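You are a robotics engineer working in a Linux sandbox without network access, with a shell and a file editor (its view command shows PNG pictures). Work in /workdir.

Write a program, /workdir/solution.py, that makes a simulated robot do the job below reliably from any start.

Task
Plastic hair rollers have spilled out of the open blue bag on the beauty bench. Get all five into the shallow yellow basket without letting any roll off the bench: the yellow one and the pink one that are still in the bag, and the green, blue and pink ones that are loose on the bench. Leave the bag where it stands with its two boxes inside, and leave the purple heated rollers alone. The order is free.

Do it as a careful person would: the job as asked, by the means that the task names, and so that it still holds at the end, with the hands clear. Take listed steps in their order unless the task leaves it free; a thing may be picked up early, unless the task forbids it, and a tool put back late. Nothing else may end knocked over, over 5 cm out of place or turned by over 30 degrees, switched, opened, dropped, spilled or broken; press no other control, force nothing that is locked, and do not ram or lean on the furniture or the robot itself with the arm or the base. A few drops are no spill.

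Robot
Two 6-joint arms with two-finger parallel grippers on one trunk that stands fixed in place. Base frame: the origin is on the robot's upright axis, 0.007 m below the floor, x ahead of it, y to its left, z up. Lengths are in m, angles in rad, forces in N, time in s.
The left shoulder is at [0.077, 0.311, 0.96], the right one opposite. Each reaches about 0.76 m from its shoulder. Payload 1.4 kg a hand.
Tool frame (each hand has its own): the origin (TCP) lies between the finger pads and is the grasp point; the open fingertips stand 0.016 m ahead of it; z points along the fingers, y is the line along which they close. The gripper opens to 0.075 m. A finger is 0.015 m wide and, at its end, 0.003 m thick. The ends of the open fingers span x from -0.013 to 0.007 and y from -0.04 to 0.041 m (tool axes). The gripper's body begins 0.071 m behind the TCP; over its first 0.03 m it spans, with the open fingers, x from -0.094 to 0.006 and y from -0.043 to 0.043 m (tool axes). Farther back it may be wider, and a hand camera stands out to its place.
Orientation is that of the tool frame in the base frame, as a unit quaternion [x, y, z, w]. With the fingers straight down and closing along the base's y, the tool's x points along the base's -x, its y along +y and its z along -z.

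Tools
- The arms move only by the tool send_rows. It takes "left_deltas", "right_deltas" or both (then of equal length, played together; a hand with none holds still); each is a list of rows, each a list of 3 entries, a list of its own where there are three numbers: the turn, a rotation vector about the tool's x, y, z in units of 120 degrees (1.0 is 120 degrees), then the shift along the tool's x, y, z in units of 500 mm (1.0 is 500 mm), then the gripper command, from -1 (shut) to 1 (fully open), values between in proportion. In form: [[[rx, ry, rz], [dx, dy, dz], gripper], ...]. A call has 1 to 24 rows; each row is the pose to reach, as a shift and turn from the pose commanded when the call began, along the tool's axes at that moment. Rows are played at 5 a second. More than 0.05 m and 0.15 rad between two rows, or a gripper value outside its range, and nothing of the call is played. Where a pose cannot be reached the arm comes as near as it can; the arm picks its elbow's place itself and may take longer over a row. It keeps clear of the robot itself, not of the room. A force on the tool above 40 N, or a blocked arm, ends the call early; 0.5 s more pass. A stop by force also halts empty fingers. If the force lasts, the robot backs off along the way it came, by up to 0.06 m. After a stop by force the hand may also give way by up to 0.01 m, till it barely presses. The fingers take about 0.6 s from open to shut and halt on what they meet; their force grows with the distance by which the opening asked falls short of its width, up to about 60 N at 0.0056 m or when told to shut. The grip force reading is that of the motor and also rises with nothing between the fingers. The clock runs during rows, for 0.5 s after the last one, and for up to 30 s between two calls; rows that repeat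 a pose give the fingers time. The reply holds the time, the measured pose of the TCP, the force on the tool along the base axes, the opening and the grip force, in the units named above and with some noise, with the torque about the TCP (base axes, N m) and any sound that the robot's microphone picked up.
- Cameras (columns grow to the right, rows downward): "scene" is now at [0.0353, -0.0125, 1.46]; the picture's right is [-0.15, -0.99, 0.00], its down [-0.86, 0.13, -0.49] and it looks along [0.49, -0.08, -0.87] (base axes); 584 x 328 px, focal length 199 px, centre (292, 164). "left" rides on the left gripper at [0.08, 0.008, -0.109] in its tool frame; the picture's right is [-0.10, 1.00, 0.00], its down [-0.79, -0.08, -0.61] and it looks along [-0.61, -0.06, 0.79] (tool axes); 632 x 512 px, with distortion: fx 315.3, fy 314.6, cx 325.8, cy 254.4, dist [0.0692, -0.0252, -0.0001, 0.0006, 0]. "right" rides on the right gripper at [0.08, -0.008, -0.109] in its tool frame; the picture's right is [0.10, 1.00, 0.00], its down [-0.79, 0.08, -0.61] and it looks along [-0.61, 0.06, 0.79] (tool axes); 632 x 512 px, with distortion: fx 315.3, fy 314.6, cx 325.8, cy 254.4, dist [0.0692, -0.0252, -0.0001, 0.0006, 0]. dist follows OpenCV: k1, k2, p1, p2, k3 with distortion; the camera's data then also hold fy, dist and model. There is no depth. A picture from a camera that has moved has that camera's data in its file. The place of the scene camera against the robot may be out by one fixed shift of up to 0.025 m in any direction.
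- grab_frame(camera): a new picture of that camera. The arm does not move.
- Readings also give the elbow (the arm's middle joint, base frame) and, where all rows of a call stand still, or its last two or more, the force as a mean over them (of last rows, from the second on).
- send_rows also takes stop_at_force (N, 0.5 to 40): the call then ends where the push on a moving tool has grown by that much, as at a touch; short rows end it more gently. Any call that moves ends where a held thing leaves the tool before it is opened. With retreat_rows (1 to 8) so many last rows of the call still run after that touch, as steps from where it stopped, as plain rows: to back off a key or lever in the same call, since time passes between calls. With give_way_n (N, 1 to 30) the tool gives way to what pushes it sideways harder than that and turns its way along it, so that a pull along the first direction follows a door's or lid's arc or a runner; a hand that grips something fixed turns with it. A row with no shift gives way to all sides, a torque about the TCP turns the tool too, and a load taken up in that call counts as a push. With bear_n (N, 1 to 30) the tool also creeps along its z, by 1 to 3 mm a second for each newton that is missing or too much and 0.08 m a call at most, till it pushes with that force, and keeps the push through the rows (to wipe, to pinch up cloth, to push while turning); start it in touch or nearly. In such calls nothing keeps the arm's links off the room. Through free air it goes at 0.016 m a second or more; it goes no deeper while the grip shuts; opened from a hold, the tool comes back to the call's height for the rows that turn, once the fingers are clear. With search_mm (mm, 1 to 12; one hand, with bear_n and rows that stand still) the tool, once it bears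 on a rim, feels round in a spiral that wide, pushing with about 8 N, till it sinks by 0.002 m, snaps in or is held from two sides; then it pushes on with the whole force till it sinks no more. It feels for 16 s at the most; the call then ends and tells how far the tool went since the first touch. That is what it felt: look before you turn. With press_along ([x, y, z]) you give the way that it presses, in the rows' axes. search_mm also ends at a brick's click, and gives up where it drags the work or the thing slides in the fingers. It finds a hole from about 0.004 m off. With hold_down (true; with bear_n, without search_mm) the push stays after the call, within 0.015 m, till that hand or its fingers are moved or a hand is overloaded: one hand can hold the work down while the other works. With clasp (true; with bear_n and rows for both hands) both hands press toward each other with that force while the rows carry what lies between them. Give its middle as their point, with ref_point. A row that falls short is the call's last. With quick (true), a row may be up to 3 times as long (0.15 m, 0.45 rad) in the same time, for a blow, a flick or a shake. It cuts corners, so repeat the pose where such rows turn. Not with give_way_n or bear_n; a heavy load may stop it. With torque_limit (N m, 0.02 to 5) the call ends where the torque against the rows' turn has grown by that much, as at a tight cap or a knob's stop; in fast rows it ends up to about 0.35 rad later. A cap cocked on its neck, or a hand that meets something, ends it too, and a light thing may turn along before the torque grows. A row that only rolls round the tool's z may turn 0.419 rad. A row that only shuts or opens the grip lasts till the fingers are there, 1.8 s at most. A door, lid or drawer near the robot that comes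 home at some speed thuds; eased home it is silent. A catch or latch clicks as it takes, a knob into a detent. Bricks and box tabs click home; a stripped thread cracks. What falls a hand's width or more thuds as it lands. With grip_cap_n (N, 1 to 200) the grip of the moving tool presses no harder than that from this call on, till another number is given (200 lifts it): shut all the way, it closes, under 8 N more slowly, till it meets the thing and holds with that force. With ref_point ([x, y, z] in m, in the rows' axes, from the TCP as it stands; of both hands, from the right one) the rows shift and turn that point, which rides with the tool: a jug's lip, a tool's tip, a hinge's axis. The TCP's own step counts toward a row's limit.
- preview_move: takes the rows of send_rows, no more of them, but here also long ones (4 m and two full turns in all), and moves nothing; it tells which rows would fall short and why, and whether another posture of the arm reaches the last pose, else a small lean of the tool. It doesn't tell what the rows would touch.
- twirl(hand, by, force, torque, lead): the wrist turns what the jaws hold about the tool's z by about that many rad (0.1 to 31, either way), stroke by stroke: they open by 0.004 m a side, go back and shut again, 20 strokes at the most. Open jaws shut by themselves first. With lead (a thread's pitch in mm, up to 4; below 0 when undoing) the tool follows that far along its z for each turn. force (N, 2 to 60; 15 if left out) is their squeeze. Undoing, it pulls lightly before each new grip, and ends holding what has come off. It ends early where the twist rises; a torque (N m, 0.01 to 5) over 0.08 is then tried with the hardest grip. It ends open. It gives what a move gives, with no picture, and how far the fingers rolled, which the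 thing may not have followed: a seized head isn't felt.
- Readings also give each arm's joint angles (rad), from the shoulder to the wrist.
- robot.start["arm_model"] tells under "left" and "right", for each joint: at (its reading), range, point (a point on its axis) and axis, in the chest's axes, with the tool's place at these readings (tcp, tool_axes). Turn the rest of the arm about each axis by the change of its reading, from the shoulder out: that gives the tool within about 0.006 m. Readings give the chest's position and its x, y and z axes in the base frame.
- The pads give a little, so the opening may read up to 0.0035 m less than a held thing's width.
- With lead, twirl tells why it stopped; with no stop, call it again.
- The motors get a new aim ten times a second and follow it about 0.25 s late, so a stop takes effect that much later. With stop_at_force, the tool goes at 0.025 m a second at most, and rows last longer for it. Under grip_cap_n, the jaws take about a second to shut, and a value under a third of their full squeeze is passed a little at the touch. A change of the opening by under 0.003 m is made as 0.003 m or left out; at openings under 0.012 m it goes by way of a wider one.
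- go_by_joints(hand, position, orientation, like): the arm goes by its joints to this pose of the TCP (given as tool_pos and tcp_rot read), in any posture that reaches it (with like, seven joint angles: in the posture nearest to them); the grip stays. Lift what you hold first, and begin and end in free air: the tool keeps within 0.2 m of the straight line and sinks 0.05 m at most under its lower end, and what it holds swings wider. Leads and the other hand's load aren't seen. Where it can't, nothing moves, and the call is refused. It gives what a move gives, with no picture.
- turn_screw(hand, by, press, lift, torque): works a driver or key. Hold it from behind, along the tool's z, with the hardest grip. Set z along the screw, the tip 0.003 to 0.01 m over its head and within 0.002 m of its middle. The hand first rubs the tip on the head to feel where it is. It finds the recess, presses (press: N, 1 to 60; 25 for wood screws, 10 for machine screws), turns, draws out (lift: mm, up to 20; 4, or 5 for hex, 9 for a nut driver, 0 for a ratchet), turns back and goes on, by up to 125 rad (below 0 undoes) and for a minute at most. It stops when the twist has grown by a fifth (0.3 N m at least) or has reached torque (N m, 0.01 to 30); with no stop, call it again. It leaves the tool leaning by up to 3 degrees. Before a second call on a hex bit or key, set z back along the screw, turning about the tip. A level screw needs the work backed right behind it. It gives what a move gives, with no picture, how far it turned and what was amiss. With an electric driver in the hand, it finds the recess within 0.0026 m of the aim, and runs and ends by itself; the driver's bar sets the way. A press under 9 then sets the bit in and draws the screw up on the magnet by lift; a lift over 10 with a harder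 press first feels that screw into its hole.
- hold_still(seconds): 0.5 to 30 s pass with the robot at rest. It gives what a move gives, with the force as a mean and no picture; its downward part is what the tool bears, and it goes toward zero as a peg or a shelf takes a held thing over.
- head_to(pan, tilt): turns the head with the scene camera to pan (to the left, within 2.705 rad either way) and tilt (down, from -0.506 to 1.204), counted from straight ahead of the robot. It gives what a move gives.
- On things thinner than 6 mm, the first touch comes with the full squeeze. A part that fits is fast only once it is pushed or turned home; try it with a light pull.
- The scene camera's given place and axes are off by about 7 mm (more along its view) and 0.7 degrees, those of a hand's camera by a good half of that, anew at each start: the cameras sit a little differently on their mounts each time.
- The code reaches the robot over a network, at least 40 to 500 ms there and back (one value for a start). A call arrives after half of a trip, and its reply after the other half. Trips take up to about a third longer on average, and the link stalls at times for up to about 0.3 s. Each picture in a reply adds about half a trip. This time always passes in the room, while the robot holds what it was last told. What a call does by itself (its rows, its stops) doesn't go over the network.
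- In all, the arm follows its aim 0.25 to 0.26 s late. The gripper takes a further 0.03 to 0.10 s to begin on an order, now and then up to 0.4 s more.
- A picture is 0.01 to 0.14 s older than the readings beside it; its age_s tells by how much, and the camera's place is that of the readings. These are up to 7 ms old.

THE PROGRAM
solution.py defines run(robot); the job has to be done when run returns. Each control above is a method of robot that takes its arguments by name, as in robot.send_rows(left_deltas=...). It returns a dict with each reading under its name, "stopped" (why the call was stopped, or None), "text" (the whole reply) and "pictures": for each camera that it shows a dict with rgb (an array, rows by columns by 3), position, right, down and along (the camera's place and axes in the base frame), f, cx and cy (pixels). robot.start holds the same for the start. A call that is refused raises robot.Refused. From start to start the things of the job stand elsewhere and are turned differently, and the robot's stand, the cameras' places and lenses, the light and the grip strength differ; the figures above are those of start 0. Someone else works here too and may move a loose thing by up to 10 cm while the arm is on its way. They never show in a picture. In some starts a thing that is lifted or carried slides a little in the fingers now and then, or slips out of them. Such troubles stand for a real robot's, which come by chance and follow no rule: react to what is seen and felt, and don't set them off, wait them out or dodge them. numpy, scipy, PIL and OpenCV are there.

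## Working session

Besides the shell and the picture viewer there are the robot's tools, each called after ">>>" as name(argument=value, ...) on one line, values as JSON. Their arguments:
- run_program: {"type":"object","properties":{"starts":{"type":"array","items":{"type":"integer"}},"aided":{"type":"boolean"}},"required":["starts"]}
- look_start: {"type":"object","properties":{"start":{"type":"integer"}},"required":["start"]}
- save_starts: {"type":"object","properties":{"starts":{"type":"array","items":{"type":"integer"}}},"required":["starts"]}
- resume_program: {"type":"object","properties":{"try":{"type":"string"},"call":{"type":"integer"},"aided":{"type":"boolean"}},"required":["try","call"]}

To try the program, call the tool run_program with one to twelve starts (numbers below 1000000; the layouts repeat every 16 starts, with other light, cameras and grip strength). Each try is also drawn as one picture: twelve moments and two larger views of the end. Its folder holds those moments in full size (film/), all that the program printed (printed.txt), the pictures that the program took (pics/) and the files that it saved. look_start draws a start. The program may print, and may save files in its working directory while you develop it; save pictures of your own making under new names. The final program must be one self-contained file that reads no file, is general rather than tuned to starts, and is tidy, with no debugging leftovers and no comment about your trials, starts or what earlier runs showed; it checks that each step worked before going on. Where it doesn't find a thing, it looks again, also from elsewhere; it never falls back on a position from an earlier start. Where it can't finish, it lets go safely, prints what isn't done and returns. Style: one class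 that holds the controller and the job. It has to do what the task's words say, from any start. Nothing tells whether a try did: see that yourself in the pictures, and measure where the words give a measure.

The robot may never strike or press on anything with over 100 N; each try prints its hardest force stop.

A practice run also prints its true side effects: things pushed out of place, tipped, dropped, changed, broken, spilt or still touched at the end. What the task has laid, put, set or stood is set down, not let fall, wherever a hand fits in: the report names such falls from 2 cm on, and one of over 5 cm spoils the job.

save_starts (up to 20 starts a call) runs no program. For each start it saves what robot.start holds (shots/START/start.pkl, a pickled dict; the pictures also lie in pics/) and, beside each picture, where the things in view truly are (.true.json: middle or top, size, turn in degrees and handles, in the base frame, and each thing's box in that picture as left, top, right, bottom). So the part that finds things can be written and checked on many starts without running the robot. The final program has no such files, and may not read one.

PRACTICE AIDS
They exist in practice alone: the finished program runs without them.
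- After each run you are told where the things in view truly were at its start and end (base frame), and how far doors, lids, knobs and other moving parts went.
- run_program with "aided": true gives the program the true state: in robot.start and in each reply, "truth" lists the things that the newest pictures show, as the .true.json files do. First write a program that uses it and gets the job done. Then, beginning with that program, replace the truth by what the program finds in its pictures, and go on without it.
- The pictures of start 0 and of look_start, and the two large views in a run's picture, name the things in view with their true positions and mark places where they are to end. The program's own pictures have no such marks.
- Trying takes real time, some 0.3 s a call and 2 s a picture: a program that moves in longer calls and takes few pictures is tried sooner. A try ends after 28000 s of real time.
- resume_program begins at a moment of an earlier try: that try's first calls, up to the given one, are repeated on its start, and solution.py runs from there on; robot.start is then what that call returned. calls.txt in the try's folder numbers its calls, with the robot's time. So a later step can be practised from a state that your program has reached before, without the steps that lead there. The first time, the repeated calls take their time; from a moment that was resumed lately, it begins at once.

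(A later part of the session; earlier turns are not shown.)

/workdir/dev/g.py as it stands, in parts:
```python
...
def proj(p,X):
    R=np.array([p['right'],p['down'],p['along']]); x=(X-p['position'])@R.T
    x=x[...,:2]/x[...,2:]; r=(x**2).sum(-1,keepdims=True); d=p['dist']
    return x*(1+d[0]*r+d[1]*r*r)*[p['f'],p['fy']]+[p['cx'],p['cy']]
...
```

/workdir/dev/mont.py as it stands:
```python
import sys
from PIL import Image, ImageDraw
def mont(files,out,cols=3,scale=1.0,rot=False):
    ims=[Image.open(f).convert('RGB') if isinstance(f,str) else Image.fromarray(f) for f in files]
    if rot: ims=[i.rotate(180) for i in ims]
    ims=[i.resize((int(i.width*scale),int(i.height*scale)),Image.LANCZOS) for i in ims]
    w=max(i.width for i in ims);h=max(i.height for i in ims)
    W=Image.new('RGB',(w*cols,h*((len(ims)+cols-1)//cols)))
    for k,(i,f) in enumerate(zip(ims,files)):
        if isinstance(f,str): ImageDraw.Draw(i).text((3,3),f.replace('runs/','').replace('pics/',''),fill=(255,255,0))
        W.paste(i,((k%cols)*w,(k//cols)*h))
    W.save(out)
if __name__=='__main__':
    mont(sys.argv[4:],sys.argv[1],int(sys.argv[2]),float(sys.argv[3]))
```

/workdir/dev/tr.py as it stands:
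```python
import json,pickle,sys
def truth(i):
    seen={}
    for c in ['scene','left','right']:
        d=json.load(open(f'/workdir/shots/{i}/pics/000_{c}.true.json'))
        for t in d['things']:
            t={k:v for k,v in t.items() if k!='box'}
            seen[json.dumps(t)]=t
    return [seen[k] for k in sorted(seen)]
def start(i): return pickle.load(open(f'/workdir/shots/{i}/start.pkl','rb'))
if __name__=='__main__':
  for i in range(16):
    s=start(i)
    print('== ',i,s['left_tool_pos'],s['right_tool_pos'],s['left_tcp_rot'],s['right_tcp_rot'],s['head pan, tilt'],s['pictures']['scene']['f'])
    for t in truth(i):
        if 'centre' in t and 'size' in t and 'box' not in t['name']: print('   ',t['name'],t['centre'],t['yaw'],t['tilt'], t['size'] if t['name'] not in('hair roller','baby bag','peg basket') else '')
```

>>> run_program(starts=[0,3,8,11,13,16,33,46], aided=true)

```text
start 0: the program ran to its end; ended at 66 s after 49 calls; force stops 0; side effects: none; picture: runs/004_start0/film.png
truly, at the start (base frame, m): hair roller middle [0.572, 0.121, 0.817], turned 50.0 degrees; peg basket top [0.577, -0.03, 0.79], turned -178.0 degrees; hair roller middle [0.737, 0.103, 0.817], turned 101.0 degrees; hair roller middle [0.63, 0.301, 0.817], turned -119.0 degrees; hair roller middle [0.583, -0.195, 0.885], turned 92.0 degrees; hair roller middle [0.587, -0.388, 0.901], turned 85.0 degrees; used foundation brush middle [0.513, 0.426, 0.799], turned 92.0 degrees; prayer beads box middle [0.575, -0.214, 0.825], turned 93.0 degrees; baby bag middle [0.588, -0.29, 0.888], turned 92.0 degrees; used foundation brush middle [0.558, 0.428, 0.799], turned 92.0 degrees; peg basket middle [0.577, -0.03, 0.812], turned -178.0 degrees; laundry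 soap box middle [0.581, -0.338, 0.834], turned 85.0 degrees; practice pad middle [0.502, 0.747, 0.79], turned -88.0 degrees
truly, at the end (base frame, m): hair roller middle [0.572, 0.121, 0.817], turned 50.0 degrees; peg basket top [0.577, -0.03, 0.79], turned -178.0 degrees; hair roller middle [0.737, 0.103, 0.817], turned 101.0 degrees; hair roller middle [0.63, 0.301, 0.817], turned -119.0 degrees; hair roller middle [0.583, -0.195, 0.885], turned 92.0 degrees; hair roller middle [0.587, -0.388, 0.901], turned 85.0 degrees
truly, parts that move: hair dryer switch slides from 0 (shut) to 24 (open) mm: 0 at the start, 0 to 0 on the way, 0 at the end; brush washer key slides from 0 (shut) to 3 (open) mm: -0 at the start, -0 to -0 on the way, -0 at the end; beauty bench first drawer slides from 0 (shut) to 311 (open) mm: 0 at the start, 0 to 0 on the way, 0 at the end; beauty bench second drawer slides from 0 (shut) to 311 (open) mm: 0 at the start, 0 to 0 on the way, 0 at the end; nail lamp 30 second key slides from 0 (shut) to 3 (open) mm: -0 at the start, -0 to -0 on the way, -0 at the end; nail lamp 60 second key slides from 0 (shut) to 3 (open) mm: -0 at the start, -0 to -0 on the way, -0 at the end; ultrasonic cleaner lid turns from 0 (shut) to 105 (open) degrees: -0 at the start, -0 to -0 on the way, -0 at the end; beauty bench third drawer slides from 0 (shut) to 311 (open) mm: 0 at the start, 0 to 0 on the way, 0 at the end

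start 3: the program ran to its end; ended at 61 s after 49 calls; force stops 0; side effects: none; picture: runs/004_start3/film.png
truly, at the start (base frame, m): hair roller middle [0.381, 0.223, 0.804], turned 129.0 degrees; peg basket top [0.432, 0.05, 0.777], turned -93.0 degrees; hair roller middle [0.472, 0.236, 0.804], turned 94.0 degrees; hair roller middle [0.541, 0.36, 0.804], turned -119.0 degrees; hair roller middle [0.496, -0.128, 0.872], turned 92.0 degrees; hair roller middle [0.497, -0.32, 0.888], turned 84.0 degrees; peg basket middle [0.432, 0.05, 0.799], turned -93.0 degrees; prayer beads box middle [0.487, -0.146, 0.812], turned 92.0 degrees; baby bag middle [0.499, -0.223, 0.875], turned 92.0 degrees; laundry soap box middle [0.492, -0.271, 0.821], turned 84.0 degrees; gel nail on its stand middle [0.646, 0.111, 0.79], turned 92.0 degrees; gel nail on its stand middle [0.647, 0.056, 0.79], turned 92.0 degrees; used foundation brush middle [0.434, 0.495, 0.786], turned 92.0 degrees; dish of henna paste middle [0.662, 0.252, 0.784], turned 92.0 degrees; beauty bench second drawer middle [0.553, 0.051, 0.664], slid to 0.0 (shut 0.0, open 0.311)
truly, at the end (base frame, m): peg basket top [0.432, 0.05, 0.777], turned -93.0 degrees; hair roller middle [0.496, -0.128, 0.872], turned 92.0 degrees; hair roller middle [0.497, -0.32, 0.888], turned 84.0 degrees; laundry soap box middle [0.492, -0.271, 0.821], turned 84.0 degrees
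truly, parts that move: beauty bench second drawer slides from 0 (shut) to 311 (open) mm: 0 at the start, 0 to 0 on the way, 0 at the end; hair dryer switch slides from 0 (shut) to 24 (open) mm: 0 at the start, 0 to 0 on the way, 0 at the end; brush washer key slides from 0 (shut) to 3 (open) mm: -0 at the start, -0 to -0 on the way, -0 at the end; beauty bench first drawer slides from 0 (shut) to 311 (open) mm: 0 at the start, 0 to 0 on the way, 0 at the end; nail lamp 30 second key slides from 0 (shut) to 3 (open) mm: -0 at the start, -0 to -0 on the way, -0 at the end; ultrasonic cleaner start key slides from 0 (shut) to 3 (open) mm: -0 at the start, -0 to -0 on the way, -0 at the end; ultrasonic cleaner lid turns from 0 (shut) to 105 (open) degrees: -0 at the start, -0 to -0 on the way, -0 at the end; wax warmer dial turns from 0 (shut) to 160 (open) degrees: 0 at the start, 0 to 0 on the way, 0 at the end

start 8: the program ran to its end; ended at 64 s after 49 calls; force stops 0; side effects: none; picture: runs/004_start8/film.png
truly, at the start (base frame, m): hair roller middle [0.558, 0.255, 0.816], turned -13.0 degrees; peg basket top [0.632, 0.037, 0.789], turned -89.0 degrees; hair roller middle [0.596, 0.188, 0.816], turned 86.0 degrees; hair roller middle [0.674, 0.198, 0.816], turned 160.0 degrees; hair roller middle [0.614, -0.139, 0.884], turned 91.0 degrees; hair roller middle [0.614, -0.331, 0.9], turned 84.0 degrees; used foundation brush middle [0.559, 0.484, 0.798], turned 91.0 degrees; prayer beads box middle [0.606, -0.157, 0.824], turned 91.0 degrees; used foundation brush middle [0.604, 0.485, 0.798], turned 91.0 degrees; baby bag middle [0.617, -0.234, 0.887], turned 91.0 degrees
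truly, at the end (base frame, m): peg basket top [0.632, 0.037, 0.789], turned -89.0 degrees; hair roller middle [0.596, 0.188, 0.816], turned 86.0 degrees; hair roller middle [0.674, 0.198, 0.816], turned 160.0 degrees; hair roller middle [0.614, -0.139, 0.884], turned 91.0 degrees; hair roller middle [0.614, -0.331, 0.9], turned 84.0 degrees
truly, parts that move: beauty bench second drawer slides from 0 (shut) to 311 (open) mm: 0 at the start, 0 to 0 on the way, 0 at the end; brush washer key slides from 0 (shut) to 3 (open) mm: -0 at the start, -0 to -0 on the way, -0 at the end; nail lamp 30 second key slides from 0 (shut) to 3 (open) mm: -0 at the start, -0 to -0 on the way, -0 at the end; nail lamp 60 second key slides from 0 (shut) to 3 (open) mm: -0 at the start, -0 to -0 on the way, -0 at the end; ultrasonic cleaner start key slides from 0 (shut) to 3 (open) mm: -0 at the start, -0 to -0 on the way, -0 at the end; ultrasonic cleaner lid turns from 0 (shut) to 105 (open) degrees: -0 at the start, -0 to -0 on the way, -0 at the end; wax warmer dial turns from 0 (shut) to 160 (open) degrees: 0 at the start, 0 to 0 on the way, 0 at the end; beauty bench third drawer slides from 0 (shut) to 311 (open) mm: 0 at the start, 0 to 0 on the way, 0 at the end

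start 11: the program ran to its end; ended at 85 s after 49 calls; force stops 0; side effects: none; picture: runs/004_start11/film.png
truly, at the start (base frame, m): hair roller middle [0.362, 0.276, 0.806], turned -99.0 degrees; peg basket top [0.446, 0.058, 0.779], turned -9.0 degrees; hair roller middle [0.45, 0.296, 0.806], turned -99.0 degrees; hair roller middle [0.43, 0.364, 0.806], turned -39.0 degrees; hair roller middle [0.485, -0.091, 0.874], turned 93.0 degrees; hair roller middle [0.491, -0.283, 0.89], turned 86.0 degrees; prayer beads box middle [0.478, -0.109, 0.814], turned 93.0 degrees; baby bag middle [0.491, -0.186, 0.877], turned 93.0 degrees; peg basket middle [0.446, 0.058, 0.801], turned -9.0 degrees; laundry soap box middle [0.485, -0.234, 0.823], turned 86.0 degrees; gel nail on its stand middle [0.63, 0.152, 0.793], turned 93.0 degrees; gel nail on its stand middle [0.633, 0.097, 0.793], turned 93.0 degrees; used foundation brush middle [0.41, 0.53, 0.788], turned 93.0 degrees; dish of henna paste middle [0.643, 0.292, 0.786], turned 93.0 degrees; gel nail on its stand middle [0.636, 0.042, 0.793], turned 93.0 degrees; beauty bench second drawer middle [0.539, 0.089, 0.666], slid to 0.0 (shut 0.0, open 0.311)
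truly, at the end (base frame, m): peg basket top [0.446, 0.058, 0.779], turned -9.0 degrees; hair roller middle [0.485, -0.091, 0.874], turned 93.0 degrees; hair roller middle [0.491, -0.283, 0.89], turned 86.0 degrees
truly, parts that move: beauty bench second drawer slides from 0 (shut) to 311 (open) mm: 0 at the start, 0 to 0 on the way, 0 at the end; beauty bench first drawer slides from 0 (shut) to 311 (open) mm: 0 at the start, 0 to 0 on the way, 0 at the end; brush washer key slides from 0 (shut) to 3 (open) mm: -0 at the start, -0 to -0 on the way, -0 at the end; nail lamp 30 second key slides from 0 (shut) to 3 (open) mm: -0 at the start, -0 to -0 on the way, -0 at the end; nail lamp 60 second key slides from 0 (shut) to 3 (open) mm: -0 at the start, -0 to -0 on the way, -0 at the end; ultrasonic cleaner start key slides from 0 (shut) to 3 (open) mm: -0 at the start, -0 to -0 on the way, -0 at the end; ultrasonic cleaner lid turns from 0 (shut) to 105 (open) degrees: -0 at the start, -0 to -0 on the way, -0 at the end; beauty bench third drawer slides from 0 (shut) to 311 (open) mm: 0 at the start, 0 to 0 on the way, 0 at the end

start 13: the program ran to its end; ended at 67 s after 50 calls; force stops 0; side effects: none; picture: runs/004_start13/film.png
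truly, at the start (base frame, m): hair roller middle [0.553, 0.236, 0.814], turned 92.0 degrees; peg basket top [0.617, 0.075, 0.787], turned 179.0 degrees; hair roller middle [0.701, 0.346, 0.814], turned -167.0 degrees; hair roller middle [0.679, 0.299, 0.814], turned -180.0 degrees; hair roller middle [0.613, -0.09, 0.882], turned 89.0 degrees; hair roller middle [0.606, -0.282, 0.898], turned 82.0 degrees; laundry soap box middle [0.603, -0.233, 0.831], turned 82.0 degrees; baby bag middle [0.612, -0.185, 0.885], turned 89.0 degrees; prayer beads box middle [0.604, -0.108, 0.822], turned 89.0 degrees; beauty bench third drawer middle [0.668, -0.458, 0.674], slid to 0.0 (shut 0.0, open 0.311); tarnished bangle middle [0.774, -0.388, 0.794], turned 89.0 degrees; used foundation brush middle [0.58, 0.534, 0.796], turned 89.0 degrees; peg basket middle [0.617, 0.075, 0.809], turned 179.0 degrees
truly, at the end (base frame, m): peg basket top [0.617, 0.075, 0.787], turned 179.0 degrees; hair roller middle [0.701, 0.346, 0.814], turned -167.0 degrees; hair roller middle [0.679, 0.299, 0.814], turned -180.0 degrees; hair roller middle [0.613, -0.09, 0.882], turned 89.0 degrees; hair roller middle [0.606, -0.282, 0.898], turned 82.0 degrees
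truly, parts that move: beauty bench third drawer slides from 0 (shut) to 311 (open) mm: 0 at the start, 0 to 0 on the way, 0 at the end; brush washer key slides from 0 (shut) to 3 (open) mm: -0 at the start, -0 to -0 on the way, -0 at the end; nail lamp 30 second key slides from 0 (shut) to 3 (open) mm: -0 at the start, -0 to -0 on the way, -0 at the end; beauty bench second drawer slides from 0 (shut) to 311 (open) mm: 0 at the start, 0 to 0 on the way, 0 at the end; nail lamp tray slides from 0 (shut) to 110 (open) mm: 0 at the start, 0 to 0 on the way, 0 at the end; nail lamp 60 second key slides from 0 (shut) to 3 (open) mm: -0 at the start, -0 to -0 on the way, -0 at the end; ultrasonic cleaner start key slides from 0 (shut) to 3 (open) mm: -0 at the start, -0 to -0 on the way, -0 at the end; ultrasonic cleaner lid turns from 0 (shut) to 105 (open) degrees: -0 at the start, -0 to -0 on the way, -0 at the end

start 16: the program ran to its end; ended at 62 s after 50 calls; force stops 0; side effects: none; picture: runs/004_start16/film.png
truly, at the start (base frame, m): hair roller middle [0.416, 0.264, 0.819], turned 50.0 degrees; peg basket top [0.421, 0.113, 0.792], turned -178.0 degrees; hair roller middle [0.581, 0.247, 0.819], turned 101.0 degrees; hair roller middle [0.474, 0.445, 0.819], turned -119.0 degrees; hair roller middle [0.427, -0.051, 0.887], turned 92.0 degrees; hair roller middle [0.432, -0.244, 0.903], turned 85.0 degrees; laundry soap box middle [0.426, -0.195, 0.836], turned 85.0 degrees; baby bag middle [0.432, -0.146, 0.891], turned 92.0 degrees; prayer beads box middle [0.419, -0.07, 0.827], turned 93.0 degrees; peg basket middle [0.421, 0.113, 0.814], turned -178.0 degrees; beauty bench third drawer middle [0.504, -0.416, 0.679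], slid to 0.0 (shut 0.0, open 0.311); tarnished bangle middle [0.605, -0.339, 0.799], turned 92.0 degrees; gel nail on its stand middle [0.574, 0.19, 0.806], turned 92.0 degrees; gel nail on its stand middle [0.576, 0.135, 0.806], turned 92.0 degrees; dish of henna paste middle [0.588, 0.33, 0.8], turned 92.0 degrees; ultrasonic cleaner start key middle [0.659, -0.179, 0.833], slid to -0.0 (shut 0.0, open 0.003)
truly, at the end (base frame, m): hair roller middle [0.416, 0.264, 0.819], turned 50.0 degrees; peg basket top [0.421, 0.113, 0.792], turned -178.0 degrees; hair roller middle [0.581, 0.247, 0.819], turned 101.0 degrees; hair roller middle [0.427, -0.051, 0.887], turned 92.0 degrees; hair roller middle [0.432, -0.244, 0.903], turned 85.0 degrees
truly, parts that move: beauty bench third drawer slides from 0 (shut) to 311 (open) mm: 0 at the start, 0 to 0 on the way, 0 at the end; ultrasonic cleaner start key slides from 0 (shut) to 3 (open) mm: -0 at the start, -0 to -0 on the way, -0 at the end; beauty bench second drawer slides from 0 (shut) to 311 (open) mm: 0 at the start, 0 to 0 on the way, 0 at the end; brush washer key slides from 0 (shut) to 3 (open) mm: -0 at the start, -0 to -0 on the way, -0 at the end; hair dryer switch slides from 0 (shut) to 24 (open) mm: 0 at the start, 0 to 0 on the way, 0 at the end; nail lamp 30 second key slides from 0 (shut) to 3 (open) mm: -0 at the start, -0 to -0 on the way, -0 at the end; straightener jaw turns from 0 (shut) to 7 (open) degrees: -0 at the start, -0 to -0 on the way, -0 at the end; nail lamp 60 second key slides from 0 (shut) to 3 (open) mm: -0 at the start, -0 to -0 on the way, -0 at the end

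start 33: the program ran to its end; ended at 59 s after 50 calls; force stops 0; side effects: none; picture: runs/004_start33/film.png
truly, at the start (base frame, m): hair roller middle [0.41, 0.346, 0.809], turned 78.0 degrees; peg basket top [0.469, 0.14, 0.782], turned 16.0 degrees; hair roller middle [0.539, 0.3, 0.809], turned -84.0 degrees; hair roller middle [0.441, 0.403, 0.809], turned -171.0 degrees; hair roller middle [0.502, -0.047, 0.877], turned 94.0 degrees; hair roller middle [0.51, -0.239, 0.893], turned 87.0 degrees; laundry soap box middle [0.503, -0.19, 0.826], turned 87.0 degrees; baby bag middle [0.509, -0.141, 0.881], turned 94.0 degrees; prayer beads box middle [0.494, -0.065, 0.817], turned 94.0 degrees; peg basket middle [0.469, 0.14, 0.804], turned 16.0 degrees; tarnished ring middle [0.671, -0.248, 0.783], turned 94.0 degrees; tarnished bangle middle [0.687, -0.33, 0.789], turned 94.0 degrees; beauty bench third drawer middle [0.587, -0.409, 0.669], slid to 0.0 (shut 0.0, open 0.311); gel nail on its stand middle [0.643, 0.198, 0.796], turned 94.0 degrees; wax warmer dial middle [0.781, -0.402, 0.817], turned to 0.0 degrees (shut 0.0, open 160.0); gel nail on its stand middle [0.646, 0.143, 0.796], turned 94.0 degrees
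truly, at the end (base frame, m): peg basket top [0.469, 0.14, 0.782], turned 16.0 degrees; hair roller middle [0.539, 0.3, 0.809], turned -84.0 degrees; hair roller middle [0.502, -0.047, 0.877], turned 94.0 degrees; hair roller middle [0.51, -0.239, 0.893], turned 87.0 degrees
truly, parts that move: beauty bench third drawer slides from 0 (shut) to 311 (open) mm: 0 at the start, 0 to 0 on the way, 0 at the end; wax warmer dial turns from 0 (shut) to 160 (open) degrees: 0 at the start, 0 to 0 on the way, 0 at the end; beauty bench second drawer slides from 0 (shut) to 311 (open) mm: 0 at the start, 0 to 0 on the way, 0 at the end; brush washer key slides from 0 (shut) to 3 (open) mm: -0 at the start, -0 to -0 on the way, -0 at the end; beauty bench first drawer slides from 0 (shut) to 311 (open) mm: 0 at the start, 0 to 0 on the way, 0 at the end; nail lamp 30 second key slides from 0 (shut) to 3 (open) mm: -0 at the start, -0 to -0 on the way, -0 at the end; nail lamp 60 second key slides from 0 (shut) to 3 (open) mm: -0 at the start, -0 to -0 on the way, -0 at the end; nail lamp tray slides from 0 (shut) to 110 (open) mm: 0 at the start, 0 to 0 on the way, 0 at the end

start 46: the program ran to its end; ended at 63 s after 49 calls; force stops 0; side effects: none; picture: runs/004_start46/film.png
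truly, at the start (base frame, m): hair roller middle [0.413, 0.196, 0.806], turned 76.0 degrees; peg basket top [0.475, 0.048, 0.779], turned -26.0 degrees; hair roller middle [0.579, 0.263, 0.806], turned -124.0 degrees; hair roller middle [0.41, 0.303, 0.806], turned 56.0 degrees; hair roller middle [0.488, -0.164, 0.874], turned 89.0 degrees; hair roller middle [0.481, -0.356, 0.889], turned 82.0 degrees; prayer beads box middle [0.479, -0.182, 0.814], turned 89.0 degrees; used foundation brush middle [0.456, 0.461, 0.787], turned 89.0 degrees; peg basket middle [0.475, 0.048, 0.801], turned -26.0 degrees; baby bag middle [0.487, -0.259, 0.877], turned 89.0 degrees; used foundation brush middle [0.501, 0.46, 0.787], turned 89.0 degrees; laundry soap box middle [0.478, -0.307, 0.822], turned 82.0 degrees; practice pad middle [0.465, 0.782, 0.779], turned -91.0 degrees; gel nail on its stand middle [0.647, -0.042, 0.792], turned 89.0 degrees
truly, at the end (base frame, m): peg basket top [0.475, 0.048, 0.779], turned -26.0 degrees; hair roller middle [0.488, -0.164, 0.874], turned 89.0 degrees; hair roller middle [0.481, -0.356, 0.889], turned 82.0 degrees; laundry soap box middle [0.478, -0.307, 0.822], turned 82.0 degrees; baby bag middle [0.487, -0.259, 0.877], turned 89.0 degrees
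truly, parts that move: beauty bench first drawer slides from 0 (shut) to 311 (open) mm: 0 at the start, 0 to 0 on the way, 0 at the end; beauty bench second drawer slides from 0 (shut) to 311 (open) mm: 0 at the start, 0 to 0 on the way, 0 at the end; brush washer key slides from 0 (shut) to 3 (open) mm: -0 at the start, -0 to -0 on the way, -0 at the end; nail lamp 30 second key slides from 0 (shut) to 3 (open) mm: -0 at the start, -0 to -0 on the way, -0 at the end; ultrasonic cleaner lid turns from 0 (shut) to 105 (open) degrees: -0 at the start, -0 to -0 on the way, -0 at the end; wax warmer dial turns from 0 (shut) to 160 (open) degrees: 0 at the start, 0 to 0 on the way, 0 at the end; beauty bench third drawer slides from 0 (shut) to 311 (open) mm: 0 at the start, 0 to 0 on the way, 0 at the end; ultrasonic cleaner start key slides from 0 (shut) to 3 (open) mm: -0 at the start, -0 to -0 on the way, -0 at the end
```

```bash
cd /workdir; cat > dev/v.py <<'E'
import sys,pickle,glob; sys.path.insert(0,'dev')
from mont import mont
import cv2
ims=[]
for d in sorted(glob.glob('runs/004_*')):
    st,log=pickle.load(open(d+'/log.pkl','rb'))
    ims.append(cv2.resize(log[0][2]['pictures']['scene']['rgb'][75:225,130:420],None,fx=2.1,fy=2.1,interpolation=cv2.INTER_CUBIC))
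mont(ims,'dev/a.png',3)
st,log=pickle.load(open('runs/004_start13/log.pkl','rb'))
mont([l[2]['pictures'][l[1]]['rgb'][:400] for l in log[2:]],'dev/b.png',4,0.7)
E
python3 dev/v.py
```

```text
(no output)
```

View /workdir/dev/a.png

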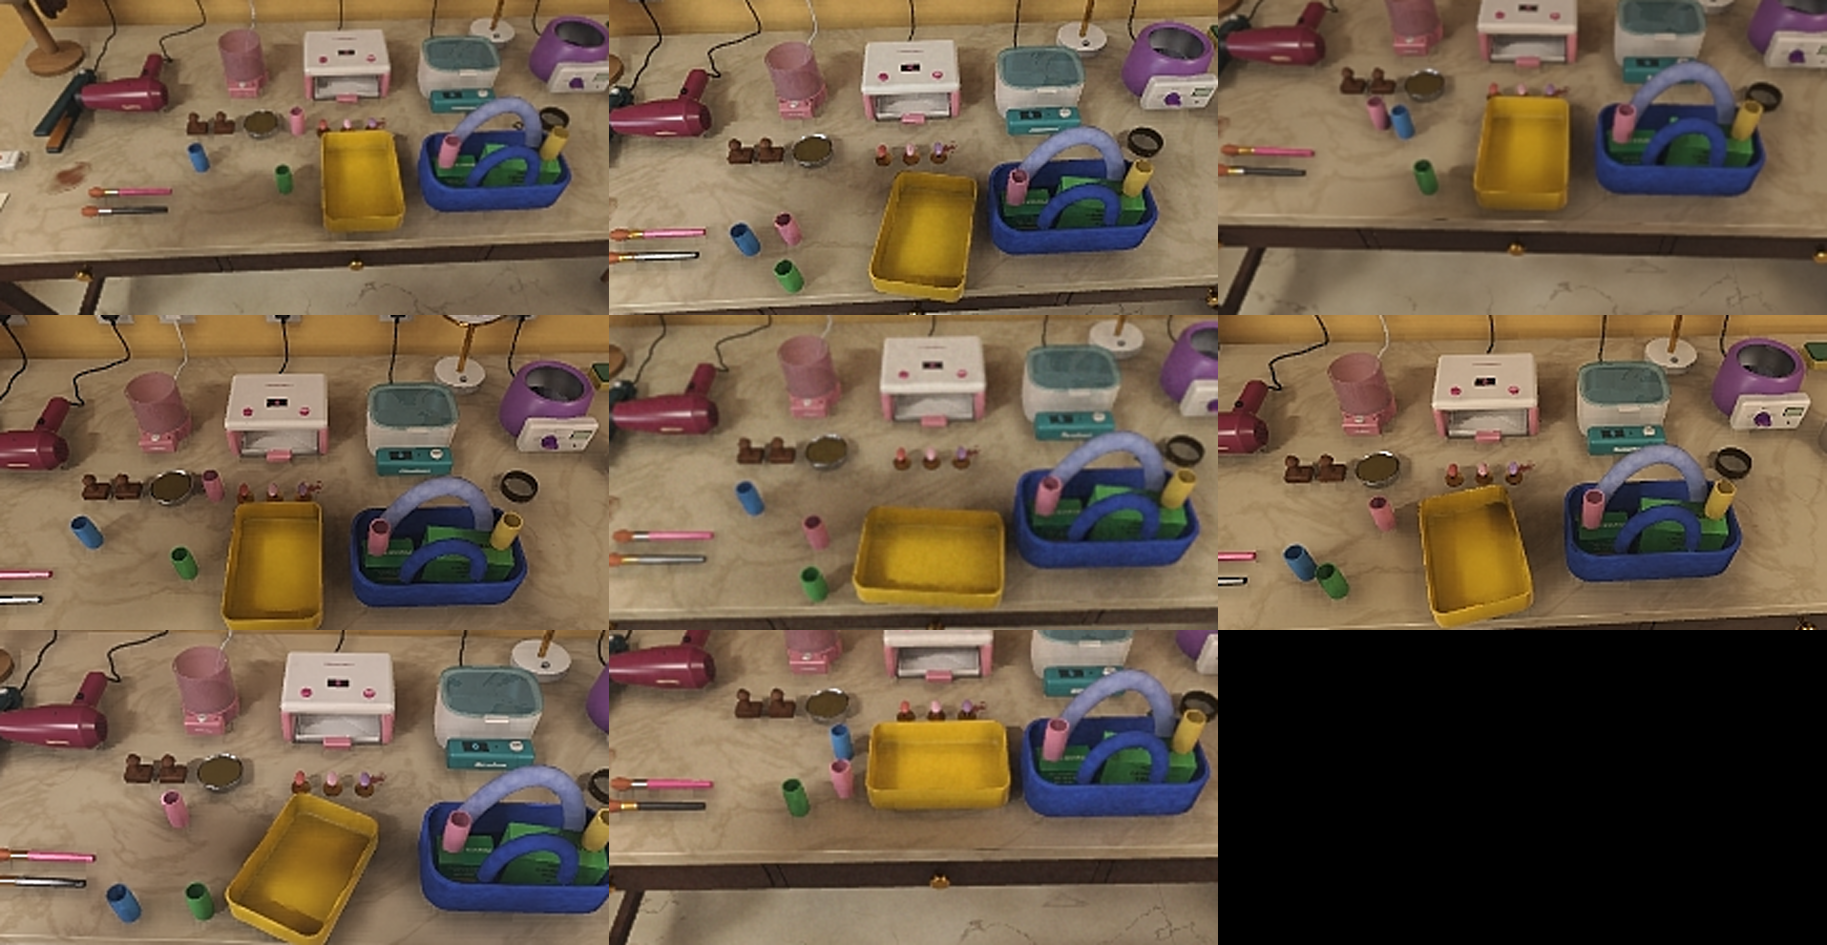

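View /workdir/dev/b.png

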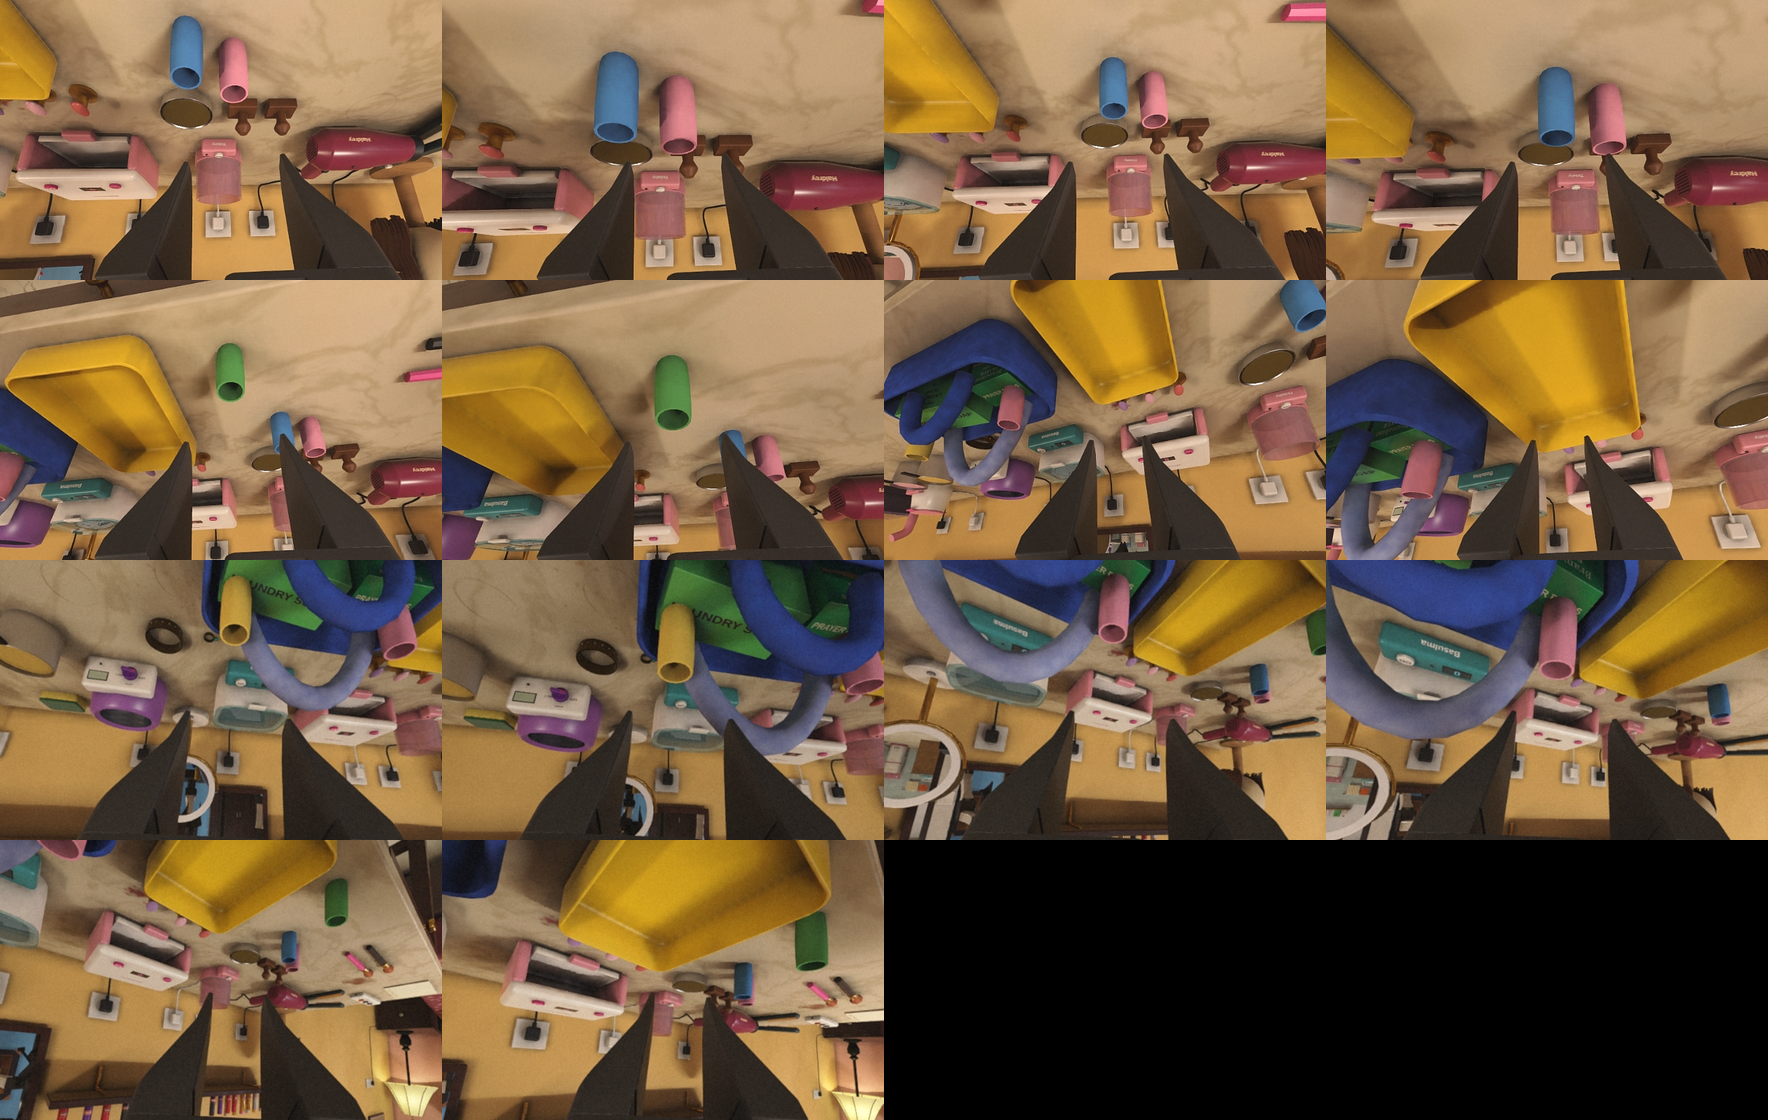

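```bash
cd /workdir && cat > dev/cs.py <<'E'
import sys,pickle,glob,os; sys.path.insert(0,'dev')
import numpy as np,cv2
from tr import *
pics=[]
for d in sorted(glob.glob('runs/004_*')):
    st,log=pickle.load(open(d+'/log.pkl','rb'))
    for k in (0,3,5,7,11,13): pics.append((d[-7:],log[k][1],log[k][2]['pictures'][log[k][1]]))
for i in sorted(int(d) for d in os.listdir('shots')):
    s=start(i)
    for c in s['pictures']: pics.append((i,c,s['pictures'][c]))
def proj(p,X):
    R=np.array([p['right'],p['down'],p['along']]); x=(X-p['position'])@R.T
    x=x[...,:2]/np.maximum(x[...,2:],1e-3); return x*p['f']+[p['cx'],p['cy']]
H=np.zeros((2,256,720)); refs=[]
for n,c,p in pics:
    im=cv2.GaussianBlur(p['rgb'].astype(np.float32),(0,0),0.8)
    g=np.stack(np.meshgrid(np.arange(0.42,0.8,0.01),np.arange(-0.7,0.7,0.01),[0.78]),-1).reshape(-1,3)
    uv=proj(p,g).astype(int); k=(uv>=0).all(1)&(uv<im.shape[1::-1]).all(1); px=im[uv[k,1],uv[k,0]]+1
    r=px/px[:,1:2]; k=(r[:,0]>0.95)&(r[:,0]<1.45)&(r[:,2]>0.55)&(r[:,2]<1.05)&(px[:,1]>75)
    ref=np.median(r[k],0); refs.append([*ref[[0,2]],np.median(px[k,1]),k.mean()])
    hsv=cv2.cvtColor((im/255*np.array([1.17,1,0.78])/ref).astype(np.float32),cv2.COLOR_RGB2HSV)
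    m=hsv[...,2]>0.2
    if c!='scene' and isinstance(n,str): m[190:]=0; m[:,:220]=0; m[:,420:]=0; j=0
    else: j=1
    np.add.at(H[j],((hsv[...,1][m]*255).astype(int),((hsv[...,0][m]+60)%360*2).astype(int)%720),1)
print(np.percentile(refs,[0,5,50,95,100],axis=0).round(2))
out=[]
for h in H:
    v=np.log1p(h)/np.log1p(h.max()); v=np.clip(v*1.5,0,1)
    hs=np.stack([np.broadcast_to((np.arange(720)/2-60)%360,h.shape),np.broadcast_to(np.arange(256)[:,None]/255*0.6,h.shape),v],-1).astype(np.float32)
    im=cv2.resize((cv2.cvtColor(hs,cv2.COLOR_HSV2BGR)*255).astype(np.uint8),(1440,400))
    for k in range(0,360,20): im[::5,k*4]=160; cv2.putText(im,str((k-60)%360),(k*4,12),0,0.4,(255,255,255))
    for k in range(10): im[k*40,::5]=160
    out.append(im)
cv2.imwrite('dev/a.png',np.vstack(out))
E
python3 dev/cs.py
```

```text
[[1.0600e+00 7.1000e-01 9.9830e+01 1.7000e-01]
 [1.1300e+00 7.3000e-01 1.0678e+02 2.8000e-01]
 [1.1900e+00 7.6000e-01 1.2857e+02 4.0000e-01]
 [1.2400e+00 8.2000e-01 1.4976e+02 6.6000e-01]
 [1.2800e+00 9.0000e-01 1.7290e+02 8.2000e-01]]
```

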